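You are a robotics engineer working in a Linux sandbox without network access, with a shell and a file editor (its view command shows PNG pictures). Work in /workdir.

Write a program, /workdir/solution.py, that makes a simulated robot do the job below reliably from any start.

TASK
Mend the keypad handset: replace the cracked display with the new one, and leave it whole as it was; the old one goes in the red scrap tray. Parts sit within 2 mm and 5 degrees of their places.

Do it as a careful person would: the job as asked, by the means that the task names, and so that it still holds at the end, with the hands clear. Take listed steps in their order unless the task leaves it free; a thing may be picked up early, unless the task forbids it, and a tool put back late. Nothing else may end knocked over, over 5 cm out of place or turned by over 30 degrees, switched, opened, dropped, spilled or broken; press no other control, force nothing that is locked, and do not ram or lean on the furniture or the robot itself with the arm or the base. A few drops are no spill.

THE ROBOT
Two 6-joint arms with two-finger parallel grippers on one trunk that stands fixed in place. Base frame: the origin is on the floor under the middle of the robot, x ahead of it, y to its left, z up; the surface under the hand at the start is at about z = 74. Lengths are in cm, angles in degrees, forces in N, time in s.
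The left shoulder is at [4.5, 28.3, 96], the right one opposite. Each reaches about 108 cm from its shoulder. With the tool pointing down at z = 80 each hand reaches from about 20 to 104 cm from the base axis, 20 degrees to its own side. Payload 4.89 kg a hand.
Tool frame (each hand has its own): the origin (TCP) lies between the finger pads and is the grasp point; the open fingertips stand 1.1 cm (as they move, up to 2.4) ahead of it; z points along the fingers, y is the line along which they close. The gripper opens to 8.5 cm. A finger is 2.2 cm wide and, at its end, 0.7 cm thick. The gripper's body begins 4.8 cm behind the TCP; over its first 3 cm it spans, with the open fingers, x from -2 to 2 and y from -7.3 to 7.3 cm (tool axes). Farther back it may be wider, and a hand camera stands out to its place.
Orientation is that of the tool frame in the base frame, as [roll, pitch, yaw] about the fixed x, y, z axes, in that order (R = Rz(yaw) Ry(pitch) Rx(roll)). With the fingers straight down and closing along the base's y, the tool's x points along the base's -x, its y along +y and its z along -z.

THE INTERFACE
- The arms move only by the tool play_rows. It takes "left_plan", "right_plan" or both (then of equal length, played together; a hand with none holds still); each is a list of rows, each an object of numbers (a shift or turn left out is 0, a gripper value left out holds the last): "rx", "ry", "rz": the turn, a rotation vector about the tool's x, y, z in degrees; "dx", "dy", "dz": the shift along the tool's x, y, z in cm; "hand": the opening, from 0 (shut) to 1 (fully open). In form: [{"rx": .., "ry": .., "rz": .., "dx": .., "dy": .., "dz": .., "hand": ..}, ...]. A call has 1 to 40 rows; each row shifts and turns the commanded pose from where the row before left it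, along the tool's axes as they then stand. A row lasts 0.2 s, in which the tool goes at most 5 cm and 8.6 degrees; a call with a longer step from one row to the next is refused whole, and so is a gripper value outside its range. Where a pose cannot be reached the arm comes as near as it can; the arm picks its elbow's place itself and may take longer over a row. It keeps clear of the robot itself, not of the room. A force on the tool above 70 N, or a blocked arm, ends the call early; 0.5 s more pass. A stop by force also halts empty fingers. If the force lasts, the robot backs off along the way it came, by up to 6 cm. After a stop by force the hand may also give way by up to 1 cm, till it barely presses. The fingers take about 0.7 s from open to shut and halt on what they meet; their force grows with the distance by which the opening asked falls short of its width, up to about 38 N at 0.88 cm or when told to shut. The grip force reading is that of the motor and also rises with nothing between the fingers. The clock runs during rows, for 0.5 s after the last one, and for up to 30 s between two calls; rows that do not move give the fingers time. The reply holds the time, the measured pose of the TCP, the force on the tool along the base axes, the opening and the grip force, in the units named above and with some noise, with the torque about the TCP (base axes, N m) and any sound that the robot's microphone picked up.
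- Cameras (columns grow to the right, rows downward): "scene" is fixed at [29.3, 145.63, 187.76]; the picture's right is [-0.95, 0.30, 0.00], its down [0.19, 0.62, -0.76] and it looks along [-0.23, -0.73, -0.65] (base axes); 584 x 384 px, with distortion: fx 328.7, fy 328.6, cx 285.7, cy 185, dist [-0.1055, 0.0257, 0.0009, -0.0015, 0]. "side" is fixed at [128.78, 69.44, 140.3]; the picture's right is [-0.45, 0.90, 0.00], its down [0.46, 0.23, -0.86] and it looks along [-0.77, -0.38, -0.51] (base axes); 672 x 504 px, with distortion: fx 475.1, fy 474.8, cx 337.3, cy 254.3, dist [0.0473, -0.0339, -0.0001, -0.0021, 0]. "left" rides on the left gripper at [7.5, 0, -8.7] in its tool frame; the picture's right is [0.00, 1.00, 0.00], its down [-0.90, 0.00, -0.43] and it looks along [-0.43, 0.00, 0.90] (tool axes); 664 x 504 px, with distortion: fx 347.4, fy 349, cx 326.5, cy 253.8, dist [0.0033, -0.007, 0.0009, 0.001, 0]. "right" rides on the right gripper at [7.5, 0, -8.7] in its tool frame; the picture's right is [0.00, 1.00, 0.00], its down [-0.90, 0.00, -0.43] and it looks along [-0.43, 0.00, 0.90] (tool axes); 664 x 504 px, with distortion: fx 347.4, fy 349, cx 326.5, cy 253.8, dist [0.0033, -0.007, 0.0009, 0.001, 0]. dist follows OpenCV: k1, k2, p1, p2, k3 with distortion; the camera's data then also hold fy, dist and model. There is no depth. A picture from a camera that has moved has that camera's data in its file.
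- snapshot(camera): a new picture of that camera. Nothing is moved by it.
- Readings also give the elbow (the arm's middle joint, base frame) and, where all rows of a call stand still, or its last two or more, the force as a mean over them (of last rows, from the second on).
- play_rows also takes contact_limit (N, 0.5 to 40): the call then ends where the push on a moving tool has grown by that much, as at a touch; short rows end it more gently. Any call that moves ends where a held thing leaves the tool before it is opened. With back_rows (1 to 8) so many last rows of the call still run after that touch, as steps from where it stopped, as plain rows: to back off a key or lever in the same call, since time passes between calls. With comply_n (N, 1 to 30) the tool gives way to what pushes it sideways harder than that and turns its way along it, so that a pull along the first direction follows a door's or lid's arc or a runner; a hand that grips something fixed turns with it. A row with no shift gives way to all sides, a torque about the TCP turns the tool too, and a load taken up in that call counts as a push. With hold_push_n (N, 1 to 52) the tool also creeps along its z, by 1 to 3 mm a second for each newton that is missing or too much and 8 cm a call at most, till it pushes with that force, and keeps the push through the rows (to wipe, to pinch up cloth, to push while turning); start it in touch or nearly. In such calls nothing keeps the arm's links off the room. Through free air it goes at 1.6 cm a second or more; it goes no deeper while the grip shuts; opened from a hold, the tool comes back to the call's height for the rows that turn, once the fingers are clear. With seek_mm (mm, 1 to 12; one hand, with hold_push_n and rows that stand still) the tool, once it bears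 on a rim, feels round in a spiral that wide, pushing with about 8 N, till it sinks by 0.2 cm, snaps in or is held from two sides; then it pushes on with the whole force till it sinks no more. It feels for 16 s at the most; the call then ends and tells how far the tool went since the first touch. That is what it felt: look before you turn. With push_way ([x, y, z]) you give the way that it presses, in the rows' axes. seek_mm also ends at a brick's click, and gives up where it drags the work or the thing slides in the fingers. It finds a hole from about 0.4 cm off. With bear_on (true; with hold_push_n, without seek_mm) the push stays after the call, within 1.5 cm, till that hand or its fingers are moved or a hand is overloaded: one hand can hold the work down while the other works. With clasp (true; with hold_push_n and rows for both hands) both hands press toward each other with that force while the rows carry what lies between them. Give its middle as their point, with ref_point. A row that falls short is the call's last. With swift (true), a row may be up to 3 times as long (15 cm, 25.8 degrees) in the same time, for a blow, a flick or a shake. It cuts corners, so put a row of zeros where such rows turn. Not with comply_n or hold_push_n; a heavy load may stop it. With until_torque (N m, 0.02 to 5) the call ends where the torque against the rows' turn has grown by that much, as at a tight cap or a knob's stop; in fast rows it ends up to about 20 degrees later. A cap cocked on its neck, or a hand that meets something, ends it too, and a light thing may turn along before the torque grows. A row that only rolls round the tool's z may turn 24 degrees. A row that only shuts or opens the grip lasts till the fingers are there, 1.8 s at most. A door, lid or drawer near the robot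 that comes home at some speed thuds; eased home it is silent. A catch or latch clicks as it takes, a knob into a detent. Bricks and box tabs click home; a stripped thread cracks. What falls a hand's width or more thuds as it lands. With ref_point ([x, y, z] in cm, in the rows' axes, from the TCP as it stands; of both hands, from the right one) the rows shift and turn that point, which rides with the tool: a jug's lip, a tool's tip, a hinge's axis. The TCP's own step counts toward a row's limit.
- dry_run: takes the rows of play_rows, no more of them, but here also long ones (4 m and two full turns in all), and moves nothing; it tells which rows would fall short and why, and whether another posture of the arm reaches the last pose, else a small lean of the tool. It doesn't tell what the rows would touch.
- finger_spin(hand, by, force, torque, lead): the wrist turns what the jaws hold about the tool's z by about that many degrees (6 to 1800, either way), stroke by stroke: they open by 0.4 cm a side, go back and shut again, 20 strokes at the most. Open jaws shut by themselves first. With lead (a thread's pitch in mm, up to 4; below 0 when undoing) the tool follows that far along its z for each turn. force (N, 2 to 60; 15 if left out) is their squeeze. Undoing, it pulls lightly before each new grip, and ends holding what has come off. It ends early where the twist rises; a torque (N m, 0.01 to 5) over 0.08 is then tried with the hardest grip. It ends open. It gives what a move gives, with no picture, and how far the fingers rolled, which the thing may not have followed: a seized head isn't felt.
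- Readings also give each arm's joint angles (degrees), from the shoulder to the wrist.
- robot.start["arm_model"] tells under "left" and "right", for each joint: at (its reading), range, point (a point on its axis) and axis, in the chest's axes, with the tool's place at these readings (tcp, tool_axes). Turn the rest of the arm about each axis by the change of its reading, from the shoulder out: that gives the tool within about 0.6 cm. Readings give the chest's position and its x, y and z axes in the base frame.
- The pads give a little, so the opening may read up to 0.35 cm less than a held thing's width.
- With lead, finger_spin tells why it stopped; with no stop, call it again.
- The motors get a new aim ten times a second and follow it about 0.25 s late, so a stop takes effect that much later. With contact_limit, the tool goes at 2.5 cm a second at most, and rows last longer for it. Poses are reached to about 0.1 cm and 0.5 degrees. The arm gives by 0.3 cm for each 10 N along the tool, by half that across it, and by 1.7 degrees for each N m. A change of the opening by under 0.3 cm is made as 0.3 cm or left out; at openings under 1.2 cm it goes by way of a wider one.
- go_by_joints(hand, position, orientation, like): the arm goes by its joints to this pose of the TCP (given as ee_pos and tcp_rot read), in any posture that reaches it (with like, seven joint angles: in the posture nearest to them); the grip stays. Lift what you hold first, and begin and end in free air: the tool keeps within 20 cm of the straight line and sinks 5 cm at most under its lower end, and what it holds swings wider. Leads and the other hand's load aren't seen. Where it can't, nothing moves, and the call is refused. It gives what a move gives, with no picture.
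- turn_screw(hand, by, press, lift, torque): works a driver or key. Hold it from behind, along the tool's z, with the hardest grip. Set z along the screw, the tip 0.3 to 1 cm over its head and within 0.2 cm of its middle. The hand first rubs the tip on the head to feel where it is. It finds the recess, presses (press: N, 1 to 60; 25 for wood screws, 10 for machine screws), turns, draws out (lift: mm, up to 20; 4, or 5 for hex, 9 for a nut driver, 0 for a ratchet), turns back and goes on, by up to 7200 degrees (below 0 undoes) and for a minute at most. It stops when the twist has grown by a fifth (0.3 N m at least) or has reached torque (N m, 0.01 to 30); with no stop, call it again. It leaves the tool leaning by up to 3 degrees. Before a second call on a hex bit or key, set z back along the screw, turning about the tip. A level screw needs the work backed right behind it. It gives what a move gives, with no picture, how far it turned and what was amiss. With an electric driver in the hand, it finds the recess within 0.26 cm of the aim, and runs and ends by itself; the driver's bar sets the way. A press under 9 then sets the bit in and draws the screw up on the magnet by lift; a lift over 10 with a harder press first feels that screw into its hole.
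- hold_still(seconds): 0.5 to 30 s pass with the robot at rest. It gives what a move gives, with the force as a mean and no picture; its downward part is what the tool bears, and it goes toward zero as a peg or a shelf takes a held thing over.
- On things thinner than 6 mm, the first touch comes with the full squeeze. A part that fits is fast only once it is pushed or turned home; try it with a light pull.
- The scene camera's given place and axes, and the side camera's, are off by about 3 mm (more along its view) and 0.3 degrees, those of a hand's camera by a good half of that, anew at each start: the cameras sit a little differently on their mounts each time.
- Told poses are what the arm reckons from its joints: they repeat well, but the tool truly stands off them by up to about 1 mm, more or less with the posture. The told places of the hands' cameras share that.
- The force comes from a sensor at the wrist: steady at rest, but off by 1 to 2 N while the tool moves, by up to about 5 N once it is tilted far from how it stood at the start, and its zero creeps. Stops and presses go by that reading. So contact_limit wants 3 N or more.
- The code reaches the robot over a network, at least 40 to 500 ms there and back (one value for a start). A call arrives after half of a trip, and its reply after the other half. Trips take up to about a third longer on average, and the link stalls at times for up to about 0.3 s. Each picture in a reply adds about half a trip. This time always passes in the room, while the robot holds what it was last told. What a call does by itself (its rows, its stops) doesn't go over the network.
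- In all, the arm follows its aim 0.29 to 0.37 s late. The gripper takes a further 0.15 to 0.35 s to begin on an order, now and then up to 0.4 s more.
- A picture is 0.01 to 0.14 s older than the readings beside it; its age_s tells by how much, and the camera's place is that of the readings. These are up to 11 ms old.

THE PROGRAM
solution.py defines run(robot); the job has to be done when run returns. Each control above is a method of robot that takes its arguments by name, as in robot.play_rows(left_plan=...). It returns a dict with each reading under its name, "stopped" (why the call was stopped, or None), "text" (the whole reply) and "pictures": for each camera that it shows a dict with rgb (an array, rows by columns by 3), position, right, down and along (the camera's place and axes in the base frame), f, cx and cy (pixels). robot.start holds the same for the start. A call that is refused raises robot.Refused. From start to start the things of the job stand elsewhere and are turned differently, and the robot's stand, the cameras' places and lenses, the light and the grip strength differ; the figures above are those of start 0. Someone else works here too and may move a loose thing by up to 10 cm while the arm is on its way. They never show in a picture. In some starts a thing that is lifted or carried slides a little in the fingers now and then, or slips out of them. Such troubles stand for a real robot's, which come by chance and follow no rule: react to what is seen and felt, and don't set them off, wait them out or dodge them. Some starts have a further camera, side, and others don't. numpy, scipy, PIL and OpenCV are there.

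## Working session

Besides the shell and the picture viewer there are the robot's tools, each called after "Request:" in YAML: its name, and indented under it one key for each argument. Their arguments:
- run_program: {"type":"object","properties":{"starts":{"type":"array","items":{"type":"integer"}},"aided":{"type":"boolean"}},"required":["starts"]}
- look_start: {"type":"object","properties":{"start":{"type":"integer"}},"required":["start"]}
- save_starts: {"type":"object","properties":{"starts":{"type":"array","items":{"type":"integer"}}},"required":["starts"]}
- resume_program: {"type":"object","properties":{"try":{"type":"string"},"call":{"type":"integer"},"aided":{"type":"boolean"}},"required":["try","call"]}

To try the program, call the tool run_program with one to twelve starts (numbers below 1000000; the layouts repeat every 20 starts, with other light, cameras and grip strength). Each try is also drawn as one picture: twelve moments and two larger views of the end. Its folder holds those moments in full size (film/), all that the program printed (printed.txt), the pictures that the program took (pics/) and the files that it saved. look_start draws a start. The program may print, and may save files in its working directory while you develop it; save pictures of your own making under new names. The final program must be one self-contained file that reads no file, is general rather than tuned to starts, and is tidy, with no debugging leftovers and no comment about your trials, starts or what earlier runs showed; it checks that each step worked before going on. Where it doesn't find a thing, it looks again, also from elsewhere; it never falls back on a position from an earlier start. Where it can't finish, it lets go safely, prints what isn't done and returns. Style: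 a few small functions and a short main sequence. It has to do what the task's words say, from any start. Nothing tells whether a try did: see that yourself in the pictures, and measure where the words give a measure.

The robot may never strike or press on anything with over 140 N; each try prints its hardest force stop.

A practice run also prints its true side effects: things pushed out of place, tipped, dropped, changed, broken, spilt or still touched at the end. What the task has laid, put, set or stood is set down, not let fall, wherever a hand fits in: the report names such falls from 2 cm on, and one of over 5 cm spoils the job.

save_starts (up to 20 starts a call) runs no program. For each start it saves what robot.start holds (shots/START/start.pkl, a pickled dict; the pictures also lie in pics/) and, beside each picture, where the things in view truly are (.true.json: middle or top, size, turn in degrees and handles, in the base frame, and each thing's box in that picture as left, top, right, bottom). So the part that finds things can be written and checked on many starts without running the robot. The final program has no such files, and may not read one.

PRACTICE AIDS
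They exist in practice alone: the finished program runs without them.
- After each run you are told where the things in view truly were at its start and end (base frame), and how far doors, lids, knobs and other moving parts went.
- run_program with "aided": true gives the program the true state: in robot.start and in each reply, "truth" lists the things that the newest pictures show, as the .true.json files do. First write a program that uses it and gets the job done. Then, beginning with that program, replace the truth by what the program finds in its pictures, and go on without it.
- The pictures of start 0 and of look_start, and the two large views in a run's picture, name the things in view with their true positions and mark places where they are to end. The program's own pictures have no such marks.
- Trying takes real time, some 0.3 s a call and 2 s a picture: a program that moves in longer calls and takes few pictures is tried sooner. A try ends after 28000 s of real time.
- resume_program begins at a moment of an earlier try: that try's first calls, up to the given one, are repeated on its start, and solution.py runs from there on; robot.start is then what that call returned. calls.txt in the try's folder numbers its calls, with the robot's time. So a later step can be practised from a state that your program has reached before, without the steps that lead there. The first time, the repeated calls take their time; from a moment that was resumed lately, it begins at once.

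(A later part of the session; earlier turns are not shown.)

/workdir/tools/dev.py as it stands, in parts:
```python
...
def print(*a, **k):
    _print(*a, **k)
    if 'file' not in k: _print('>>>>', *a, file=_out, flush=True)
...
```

```bash
cd /workdir && sed -n 780,1105p solution.py
```

```text
                    return True
        return False

    def find(self, thing):
        """Renews the thing's pose. If it isn't seen, it may lie the other way up."""
        if self.arm.opening < FULL_OPENING - 0.3:
            self.arm.open_to(FULL_OPENING)
        for _ in range(2):
            if self.search(thing):
                return
            thing.face_down = thing.back is not None and not thing.face_down
        raise Unfinished(f"the {thing.name} isn't to be seen")


# ------------------------------------------------------------------ handling parts

PITCHES = (0, 15, -15, 30, -30, 50)


@dataclass
class Grip:
    hand: np.ndarray    # the hand's pose in the part's frame
    width: float
    opening: float


def possible_grips(shape, pitches):
    """All grips on a shape, each with how awkward it is and how much higher it may be taken."""
    for n, (middle, width, reach, leeway) in enumerate(shape.grips):
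        for slack, turn, shift, pitch in product((1.2, 0.6), (0, 180), np.linspace(-reach, reach, 9), pitches):
            tips = middle @ pose(yaw=turn) @ pose(shift, 0, 0.6 * abs(np.sin(np.radians(pitch))), pitch=pitch)
            cost = abs(shift) + abs(pitch) / 8 + 2 * (slack < 1) + 3 * bool(n or turn)
            yield cost, leeway, Grip(tips @ pose(z=fingertip(width)), width, width + slack)


class Handler:
    def __init__(self, arm, bench, finder):
        self.arm, self.bench, self.finder = arm, bench, finder
        self.held = self.width = self.in_hand = None
        self.in_sight = False    # whether the last look showed the held part
        self.tried = []          # the hand poses tried since a part was last taken

    def choose_grip(self, part, pitches):
        """The plainest grip for which the fingers find room."""
        relief, options = self.bench.relief(part, 0.1), []
        for cost, leeway, grip in possible_grips(part.shape, pitches):
            hand = part.pose @ grip.hand
            if tilt_of(hand) < 45 and self.arm.reaches(hand):
                lacking = max(0.0, 0.06 - relief.gap(placed(hand, closing_points(grip.width, grip.opening))))
                cost += tilt_of(hand) / 15 + 5 * lacking + 100 * max(0.0, lacking - leeway)
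                cost += 6 * sum(near(hand, other, 2.0, 20) for other in self.tried)
                grip.hand = inv(part.pose) @ raised(hand, min(lacking, leeway))
                options.append((grip, -cost))
        if not options:
            raise Unfinished(f"the {part.name} lies so that the hand can't take it")
        return best_of(options)[0]

    def look_at_lying(self, part):
        """Renews the pose of the part that the hand is closing in on. Returns the hand's pose.

        Shade or the phone can hide a part from here, so further tries trust the look from above.
        """
        view = self.arm.look()
        T = self.finder.track(view, part, part.pose)
        if T is not None and near(T, part.pose, 0.8, 8):
            part.pose = T
        elif len(self.tried) == 1:
            raise Mishap("it isn't where it was")
        return view.hand

    def holds(self):
        return self.held is not None and self.arm.opening > self.width - 0.4

    def look_at_held(self):
        """Renews the pose of the held part, which may have slid in the fingers."""
        view = self.arm.look()
        if not self.holds():
            raise Mishap("it has left the fingers")
        T = self.finder.track(view, self.held, view.hand @ self.in_hand)
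        self.in_sight = T is not None
        if self.in_sight:
            self.in_hand = inv(view.hand) @ T
        self.held.pose = view.hand @ self.in_hand

    def approach(self, part, grip):
        """Brings the open fingers down on both sides of the part. Returns the hand's pose."""
        arm = self.arm
        start = part.pose @ grip.hand @ pose(z=part.shape.skin[:, 2].max() + 0.3)
        arm.travel(raised(start, max(0.0, self.finder.safe_height - start[2, 3])), self.finder.safe_height)
        arm.open_to(grip.opening)
        if arm.feel(start, step=0.5):
            raise Mishap("something is in the fingers' way")
        arm.steer(self.look_at_lying(part), part.pose @ grip.hand)
        hand = self.look_at_lying(part)
        miss = offset(part.pose @ grip.hand, hand)
        if miss[2] > 0.25:
            raise Mishap("the fingers don't get down beside it")
        if norm(miss[:3]) > 0.08 or norm(miss[3:]) > 0.8:
            arm.steer(hand, part.pose @ grip.hand)
            hand = self.look_at_lying(part)
        return hand

    def pick(self, part, pitches=PITCHES):
        arm, grip, is_cover = self.arm, self.choose_grip(part, pitches), part is self.bench.cover
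        self.tried.append(part.pose @ grip.hand)
        hand = self.approach(part, grip)
        self.held, self.width, self.in_hand = part, grip.width, inv(hand) @ part.pose
        arm.open_to(grip.width - (0.9 if is_cover else 0.7))
        if not self.holds() or arm.opening > np.ptp(placed(self.in_hand, part.shape.skin)[:, 1]) + 0.4:
            self.release()
            raise Mishap("the fingers didn't close on it")
        self.tried, lay = [], part.pose[2, 3]
        clipped = is_cover and self.bench.is_seated(part, high=0.5)
        arm.go(raised(arm.aim, 1.8 if clipped else 1.0), step=0.2)
        self.look_at_held()
        if part.pose[2, 3] < lay + 0.5:
            raise Mishap("it didn't come up")

    def route(self, target):
        """Hand poses that bring the held part to a target. It goes lengthwise, so that a fall can't roll it over."""
        arm, ends = self.arm, (self.held.pose, target)
        way, goal = target[:2, 3] - self.held.pose[:2, 3], target @ inv(self.in_hand)
        routes = [[arm.aim, *(pose(*T[:3, 3], yaw=heading(way) + turn) @ inv(self.in_hand) for T in ends), goal]
                  for turn in (0, 180) if norm(way) > 3]
        routes = [route for route in routes if all(map(arm.reaches, route[1:3]))] or [[arm.aim, goal]]
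        stops = min(routes, key=lambda route: np.abs(np.diff([arm.twist(T) for T in route])).sum())
        return [arm.aim] + [T for a, b in zip(stops, stops[1:]) for T in arm.line(a, b, 1.5)]

    def carry(self, target):
        """Brings the held part over a target, low, but with room for it to sag in the fingers."""
        arm, relief, path = self.arm, self.bench.relief(self.held, 0.8), self.route(target)
        skin, rim = self.held.shape.skin, self.bench.floor + TRAY_HEIGHT
        load, sag = placed(self.in_hand, skin[::7]), 0.1 + 0.2 * skin[:, 0].max()
        points = np.r_[load, hand_points(self.width)]
        heights = [T[2, 3] + sag - min(relief.gap(placed(T, points)), placed(T, load)[:, 2].min() - rim) for T in path]
        path = [raised(T, z - T[2, 3]) for T, z in zip(path, maximum_filter1d(heights, 3))]
        if path[0][2, 3] > arm.aim[2, 3] + 0.1:
            arm.go(path[0], step=0.8)
        arm.go(*path[1:], step=2.5)
        self.look_at_held()

    def release(self):
        arm, self.held = self.arm, None
        arm.go(arm.pose)
        arm.open_to(max(arm.opening, self.width) + 0.8)
        arm.go(raised(arm.aim, 1.5), step=0.5)

    def set_down(self, target):
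        """Lowers the held part onto a flat target. Returns False if something is in the way."""
        self.arm.steer(self.held.pose, raised(target, 0.6), step=0.5)
        self.look_at_held()
        self.arm.steer(self.held.pose, target, step=0.1)
        self.look_at_held()
        return self.held.pose[2, 3] < target[2, 3] + 0.7

    def put_aside(self, part):
        bench = self.bench
        for _ in range(4):
            wish = part.pose if part.spot is None else part.spot
            turn = next(t for t in (0, 45, -45, 90, -90) if self.arm.reaches(
                pose(*wish[:3, 3], yaw=yaw_of(bench.phone) + t) @ inv(self.in_hand)))
            spot = bench.free_spot(part, wish, turn)
            self.carry(spot)
            if self.set_down(spot):
                return self.release()
            bench.things.append(Thing("something", part.shape, pose=part.pose))
        raise Unfinished(f"there is no free place for the {part.name}")

    def turn_over(self, part):
        """Leans a face-down part past the upright and lets it tip onto its back. First it needs room."""
        arm, bench = self.arm, self.bench
        if not bench.lies_clear(part):
            self.pick(part)
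            return self.put_aside(part)
        self.pick(part, pitches=[-35])
        spot = bench.free_spot(part, part.pose)
        outward = np.copysign(90, offset(bench.phone, spot)[1])
        self.carry(raised(spot, 5.0) @ pose(pitch=70, yaw=outward) @ self.in_hand)
        arm.feel(raised(arm.aim, bench.floor - placed(part.pose, part.shape.skin)[:, 2].min()), step=0.2)
        self.release()
        part.pose, part.face_down = spot, False

    def scrap(self, part):
        tray = self.bench.tray
        for _ in range(4):
            spots = [level(tray.pose, self.bench.floor + 0.4) @ pose(yaw=turn) for turn in range(0, 360, 90)]
            spot = min(spots, key=lambda T: abs(self.arm.twist(T @ inv(self.in_hand)) - self.arm.twist(self.arm.aim)))
            self.carry(spot)
            if self.tray_stays() and self.set_down(spot) and self.tray_stays():
                return self.release()
        raise Mishap("the tray keeps moving")

    def tray_stays(self):
        tray = self.bench.tray
        before, now = tray.pose, self.finder.sight(self.arm.look(), tray)
        if now is None:
            raise Mishap("the tray is gone")
        tray.pose = now
        return norm(now[:2, 3] - before[:2, 3]) < 1.0

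    def is_scrapped(self, part):
        with suppress(Mishap):
            self.tray_stays()
        return self.bench.is_in_tray(part)

    def suits_seat(self, part):
        """Whether the part lies in the fingers so that it can go into its seat."""
        hand = part.seat @ inv(self.in_hand)
        points = placed(hand, np.r_[hand_points(self.width), hand_points(self.width + 0.8)])
        square = tilt_of(hand) < 12 and norm(offset(part.seat, hand)[:2]) < 1.6
        return self.in_sight and square and self.arm.reaches(hand) and self.bench.relief(part, 0.1).gap(points) > -0.05

    def align(self, part, height):
        """Brings the held part exactly over its seat."""
        wanted = raised(part.seat, height)
        for _ in range(3):
            if not self.suits_seat(part):
                raise Mishap("it lies badly in the fingers")
            touched = self.arm.steer(part.pose, wanted)
            self.look_at_held()
            miss = offset(wanted, part.pose)
            if touched or (norm(miss[:2]) < 0.07 and norm(miss[3:5]) < 0.9 and abs(miss[5]) < 0.5):
                return

    def seat(self, part):
        arm, is_cover = self.arm, part is self.bench.cover
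        if not self.suits_seat(part):
            return self.put_aside(part)
        self.carry(part.seat)
        for _ in range(3):
            self.align(part, max(0.8, part.pose[2, 3] - part.seat[2, 3] - 0.2))
            self.align(part, 0.6)
            unloaded = arm.push
            arm.steer(part.pose, raised(part.seat, -0.4), step=0.1)
            arm.press(unloaded + 3)
            self.look_at_held()
            if is_cover and self.bench.is_seated(part, high=0.4):
                arm.press(unloaded + 40)
            if arm.snapped if is_cover else self.bench.is_seated(part):
                return self.release()
            arm.go(raised(arm.pose, 1.0), step=0.3)
            self.look_at_held()
        raise Mishap("it doesn't go home")

    def is_fitted(self, part):
        return self.bench.is_seated(part) and (self.arm.snapped or part is not self.bench.cover)

    def free_hand(self):
        """Lays down what the hand still holds, on a free place if it can, and draws the hand up."""
        arm = self.arm
        if self.holds():
            with suppress(Mishap, Unfinished):
                self.put_aside(self.held)
        if self.holds():
            with suppress(Mishap):
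                arm.feel(raised(arm.aim, -10))
            self.release()
        if self.held is not None:
            self.held.pose, self.held = arm.pose @ self.in_hand, None
        arm.go(raised(arm.aim, max(0.0, self.finder.safe_height - arm.aim[2, 3])), step=1.0)

    def bring(self, part, arrived, put, tries):
        """Moves a part with `put` until a look shows that it has arrived."""
        for tries_left in range(tries, -1, -1):
            self.finder.find(part)
            there = arrived(part)
            if there or not tries_left:
                return there
            try:
                if part.face_down:
                    self.turn_over(part)
                else:
                    self.pick(part)
                    put(part)
            except Mishap as mishap:
                print(f"{part.name}: {mishap}")
                self.free_hand()


# ------------------------------------------------------------------ the job

def set_aside(handler, part):
    if not handler.bring(part, handler.bench.lies_ready, handler.put_aside, tries=8):
        raise Unfinished(f"the {part.name} can't be laid on the mat")


def throw_out(handler, part):
    if not handler.bring(part, handler.is_scrapped, handler.scrap, tries=8):
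        raise Unfinished(f"the {part.name} doesn't get into the tray")


def fit_in(handler, part):
    """Seats a part. After trouble it waits on the mat while the layers below are checked again."""
    for _ in range(8):
        if handler.bring(part, handler.is_fitted, handler.seat, tries=1):
            return
        set_aside(handler, part)
        if part.below is not None:
            fit_in(handler, part.below)
    raise Unfinished(f"the {part.name} doesn't go into its place")


def park(arm):
    arm.travel(pose(35, -45, SURVEY_HEIGHT + 6), arm.pose[2, 3] + 8)


def run(robot):
    arm, bench = Arm(robot, "left"), Bench()
    finder = Finder(arm, bench)
    handler = Handler(arm, bench, finder)
    steps = [("take off", set_aside, part) for part in (bench.cover, bench.keys, bench.frame)]
    steps += [("scrap", throw_out, bench.old)]
    steps += [("fit", fit_in, part) for part in (bench.new, bench.frame, bench.keys, bench.cover)]
    try:
        park(Arm(robot, "right"))
        finder.survey()
        while steps:
            _, action, part = steps[0]
            action(handler, part)
            del steps[0]
        print("The handset is mended.")
    except (Mishap, Unfinished) as trouble:
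        print(f"Stopped: {trouble}. Not done:", ", ".join(f"{verb} the {part.name}" for verb, _, part in steps))
    with suppress(Mishap):
        handler.free_hand()
        arm.go(raised(arm.aim, 12))
```

```bash
cd /workdir && for d in runs/038_*; do echo "== $d"; cat $d/printed.txt; ls $d; ls $d/film | tr '\n' ' '; echo; done; ls tools
```

```text
== runs/038_start555007
front cover: stopped in row 31 (left hand): the held thing left the tool; the commanded pose is now the measured one
The handset is mended.
calls.txt
film
film.png
pics
printed.txt
solution.py
00_0s.png 01_19s.png 02_37s.png 03_62s.png 04_83s.png 05_105s.png 06_125s.png 07_154s.png 08_182s.png 09_220s.png 10_265s.png 11_309s.png 
== runs/038_start555018
key mat: stopped in row 6 (left hand): the held thing left the tool; the commanded pose is now the measured one
The handset is mended.
calls.txt
film
film.png
pics
printed.txt
solution.py
00_0s.png 01_19s.png 02_47s.png 03_65s.png 04_83s.png 05_112s.png 06_133s.png 07_169s.png 08_201s.png 09_236s.png 10_294s.png 11_331s.png 
== runs/038_start640213
The handset is mended.
calls.txt
film
film.png
pics
printed.txt
solution.py
00_0s.png 01_25s.png 02_47s.png 03_76s.png 04_98s.png 05_128s.png 06_156s.png 07_202s.png 08_240s.png 09_305s.png 10_359s.png 11_443s.png 
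== runs/038_start731904
The handset is mended.
calls.txt
film
film.png
pics
printed.txt
solution.py
00_0s.png 01_19s.png 02_41s.png 03_62s.png 04_82s.png 05_100s.png 06_131s.png 07_158s.png 08_189s.png 09_228s.png 10_287s.png 11_332s.png 
== runs/038_start812346
key mat: it isn't where it was
The handset is mended.
calls.txt
film
film.png
pics
printed.txt
solution.py
00_0s.png 01_25s.png 02_43s.png 03_68s.png 04_87s.png 05_115s.png 06_136s.png 07_176s.png 08_209s.png 09_260s.png 10_306s.png 11_369s.png 
== runs/038_start903559
The handset is mended.
calls.txt
film
film.png
pics
printed.txt
solution.py
00_0s.png 01_19s.png 02_36s.png 03_64s.png 04_81s.png 05_98s.png 06_121s.png 07_147s.png 08_175s.png 09_218s.png 10_256s.png 11_299s.png 
ba.py
build.sh
cal.py
chaos.py
dat.py
dev.py
drops.py
e1.py
e2.py
e3.py
e4.py
e5.py
e6.py
edit.py
ev.py
flip.py
giveup.py
glare.py
lay.py
lib0.py
light.py
logm.py
long.py
mont.py
seg.sh
show.py
slides.py
small.py
stats.py
t1.py
t2.py
t3.py
t4.py
t5.py
t5s.py
```

View /workdir/runs/038_start555007/film.png

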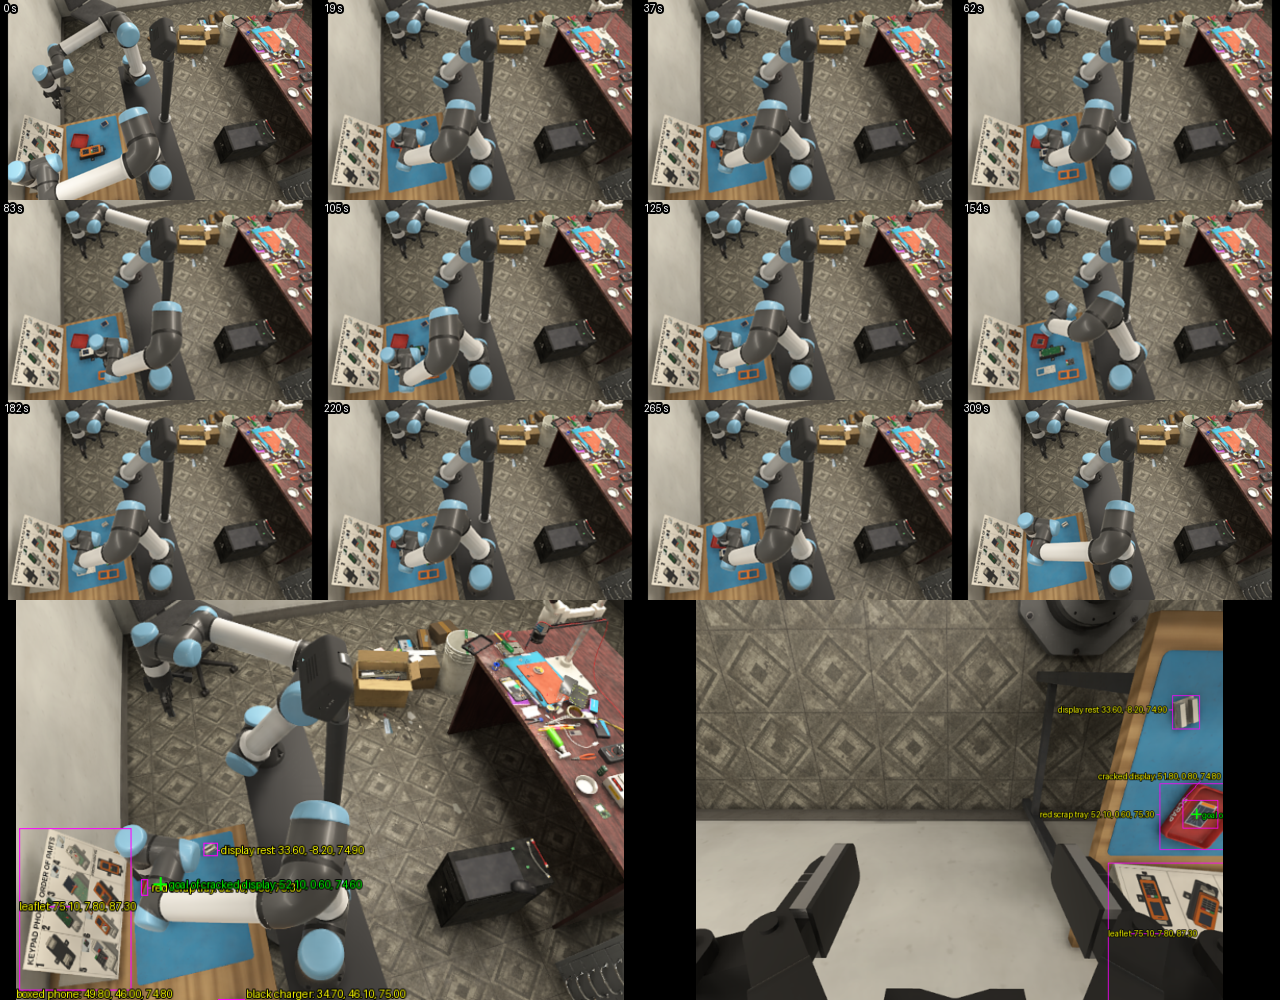

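```bash
cd /workdir && python3 - <<'E'
import glob, cv2, numpy as np
t=[]
for d in sorted(glob.glob('runs/038_*')):
    p=sorted(glob.glob(d+'/pics/*left*.png'))[-1]
    im=cv2.imread(p); im=cv2.resize(im,(531,403))
    cv2.putText(im,d.split('start')[1],(5,22),0,0.7,(0,255,255),2); t.append(im); print(p)
cv2.imwrite('out/ends_038.png',np.vstack([np.hstack(t[:3]),np.hstack(t[3:])]))
E
echo; M=632c504d439affd35dbec6f204d44a17
for d in runs/*; do if [ -f $d/solution.py ] && [ "$(md5sum < $d/solution.py | cut -c1-32)" = $M ]; then echo "$d: $(grep -v 'handset is mended' $d/printed.txt | sed 's/stopped in row [0-9]* (left hand): //; s/; the commanded pose is now the measured one//' | tr '\n' '|') [$(grep -c 'handset is mended' $d/printed.txt)]"; fi; done
echo; grep -n -i "left the tool\|thud" runs/038_start555007/calls.txt runs/038_start555018/calls.txt | cut -c1-300 | head; cat tools/drops.py | head -40
```

```text
runs/038_start555007/pics/265_left.png
runs/038_start555018/pics/291_left.png
runs/038_start640213/pics/271_left.png
runs/038_start731904/pics/271_left.png
runs/038_start812346/pics/312_left.png
runs/038_start903559/pics/269_left.png

runs/030_start10: new display: the held thing left the tool|key mat: it isn't where it was| [1]
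runs/030_start11:  [1]
runs/030_start12: new display: the held thing left the tool|new display: the held thing left the tool| [1]
runs/030_start13:  [1]
runs/030_start14:  [1]
runs/030_start15: key mat: the held thing left the tool| [1]
runs/030_start16:  [1]
runs/030_start17: cracked display: the held thing left the tool|key mat: the held thing left the tool|key mat: it isn't where it was| [1]
runs/030_start18: inner frame: the held thing left the tool| [1]
runs/030_start19: key mat: the held thing left the tool|front cover: it isn't where it was| [1]
runs/031_start103403:  [1]
runs/031_start12407:  [1]
runs/031_start23014:  [1]
runs/031_start31910:  [1]
runs/031_start40211: key mat: the held thing left the tool|inner frame: it isn't where it was| [1]
runs/031_start52812: key mat: the held thing left the tool| [1]
runs/031_start5318: cracked display: the held thing left the tool| [1]
runs/031_start66113:  [1]
runs/031_start71515:  [1]
runs/031_start7719: front cover: it isn't where it was| [1]
runs/031_start80916: key mat: the held thing left the tool| [1]
runs/031_start94217:  [1]
runs/036_start1001: cracked display: the held thing left the tool| [1]
runs/036_start1002:  [1]
runs/036_start1007: key mat: the held thing left the tool| [1]
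runs/036_start1008:  [1]
runs/036_start1012:  [1]
runs/036_start2004: key mat: it isn't where it was| [1]
runs/036_start2005:  [1]
runs/036_start2009: inner frame: it isn't where it was| [1]
runs/036_start3000:  [1]
runs/036_start3003:  [1]
runs/036_start3019:  [1]
runs/036_start4006:  [1]
runs/038_start555007: front cover: the held thing left the tool| [1]
runs/038_start555018: key mat: the held thing left the tool| [1]
runs/038_start640213:  [1]
runs/038_start731904:  [1]
runs/038_start812346: key mat: it isn't where it was| [1]
runs/038_start903559:  [1]

import sys,glob,re
for r in sorted(sum((glob.glob('/workdir/runs/'+a) for a in sys.argv[1:]),[])):
    L=open(r+'/dev.txt').read().split('\n'); print('==',r[14:])
    for i,l in enumerate(L):
        if 'DROP' in l or ('left the tool' in l and 'call' in l):
            n=next((x for x in L[i+1:] if x.startswith('#')),'')
            print(re.sub(r'\s+',' ',l.strip())[:62],'=>',re.sub(r'\s+',' ',re.sub(r' c\d+ \S+ (key mat|\w+ \w+)| err \[.*?\]','',n))[:90])
        elif l.startswith('>>>>') and 'slip' not in l and 'left the tool' not in l and 'calls' not in l: print('   ',l[:100])
```

View /workdir/out/ends_038.png

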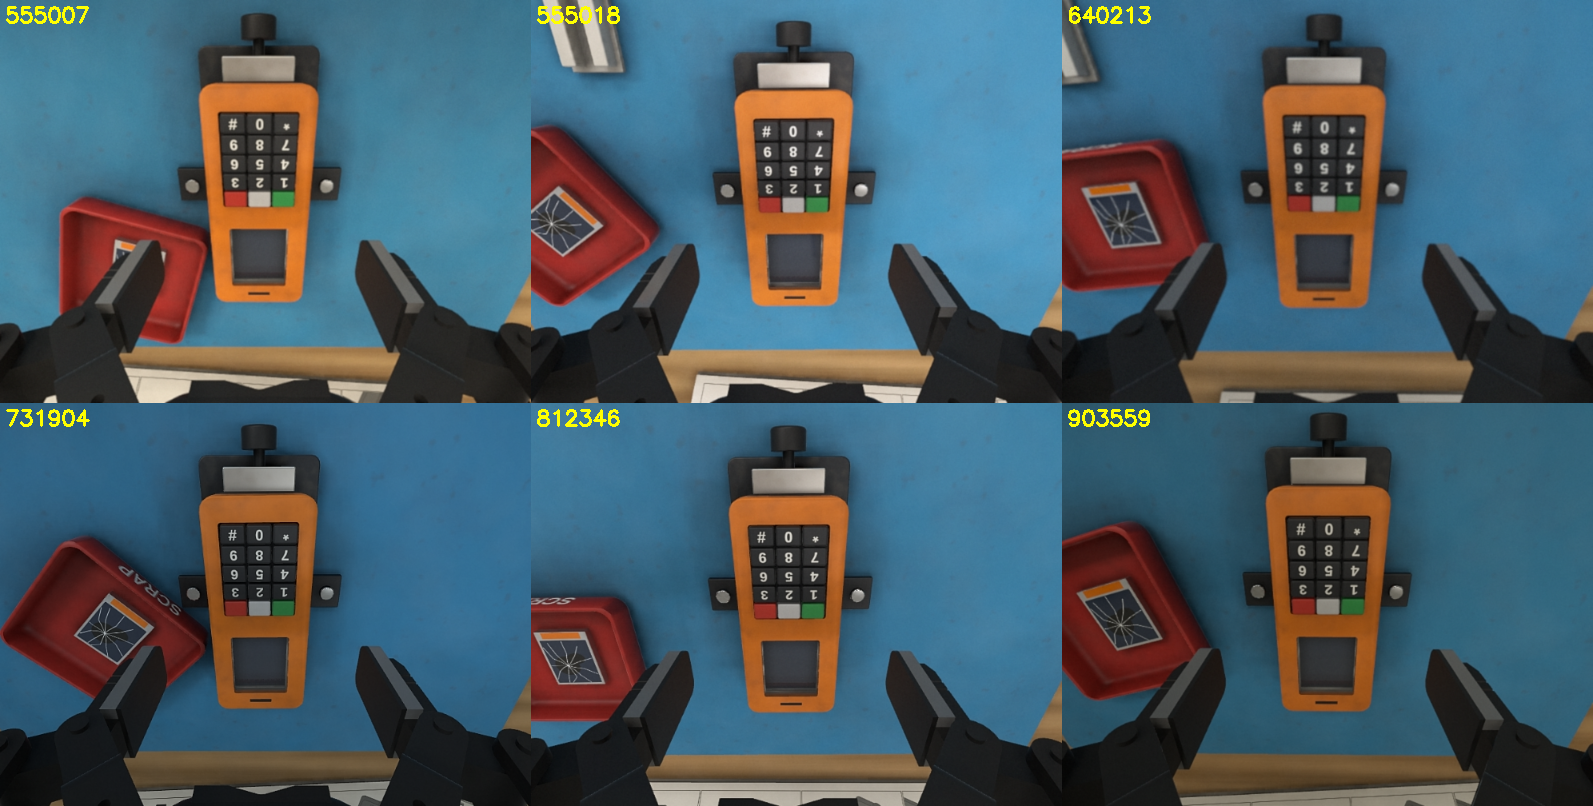

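```bash
cd /workdir && md5sum solution.py; for s in 555007 555018; do echo "== $s"; grep -n -i "stop\|left the" runs/038_start$s/calls.txt | cut -c1-220 | head -20; done; head -5 runs/038_start555007/calls.txt | cut -c1-200
```

```text
632c504d439affd35dbec6f204d44a17  solution.py
== 555007
== 555018
1 3.8 s play_rows
2 7.3 s play_rows
3 7.5 s snapshot
4 10.5 s play_rows
5 10.6 s snapshot
```

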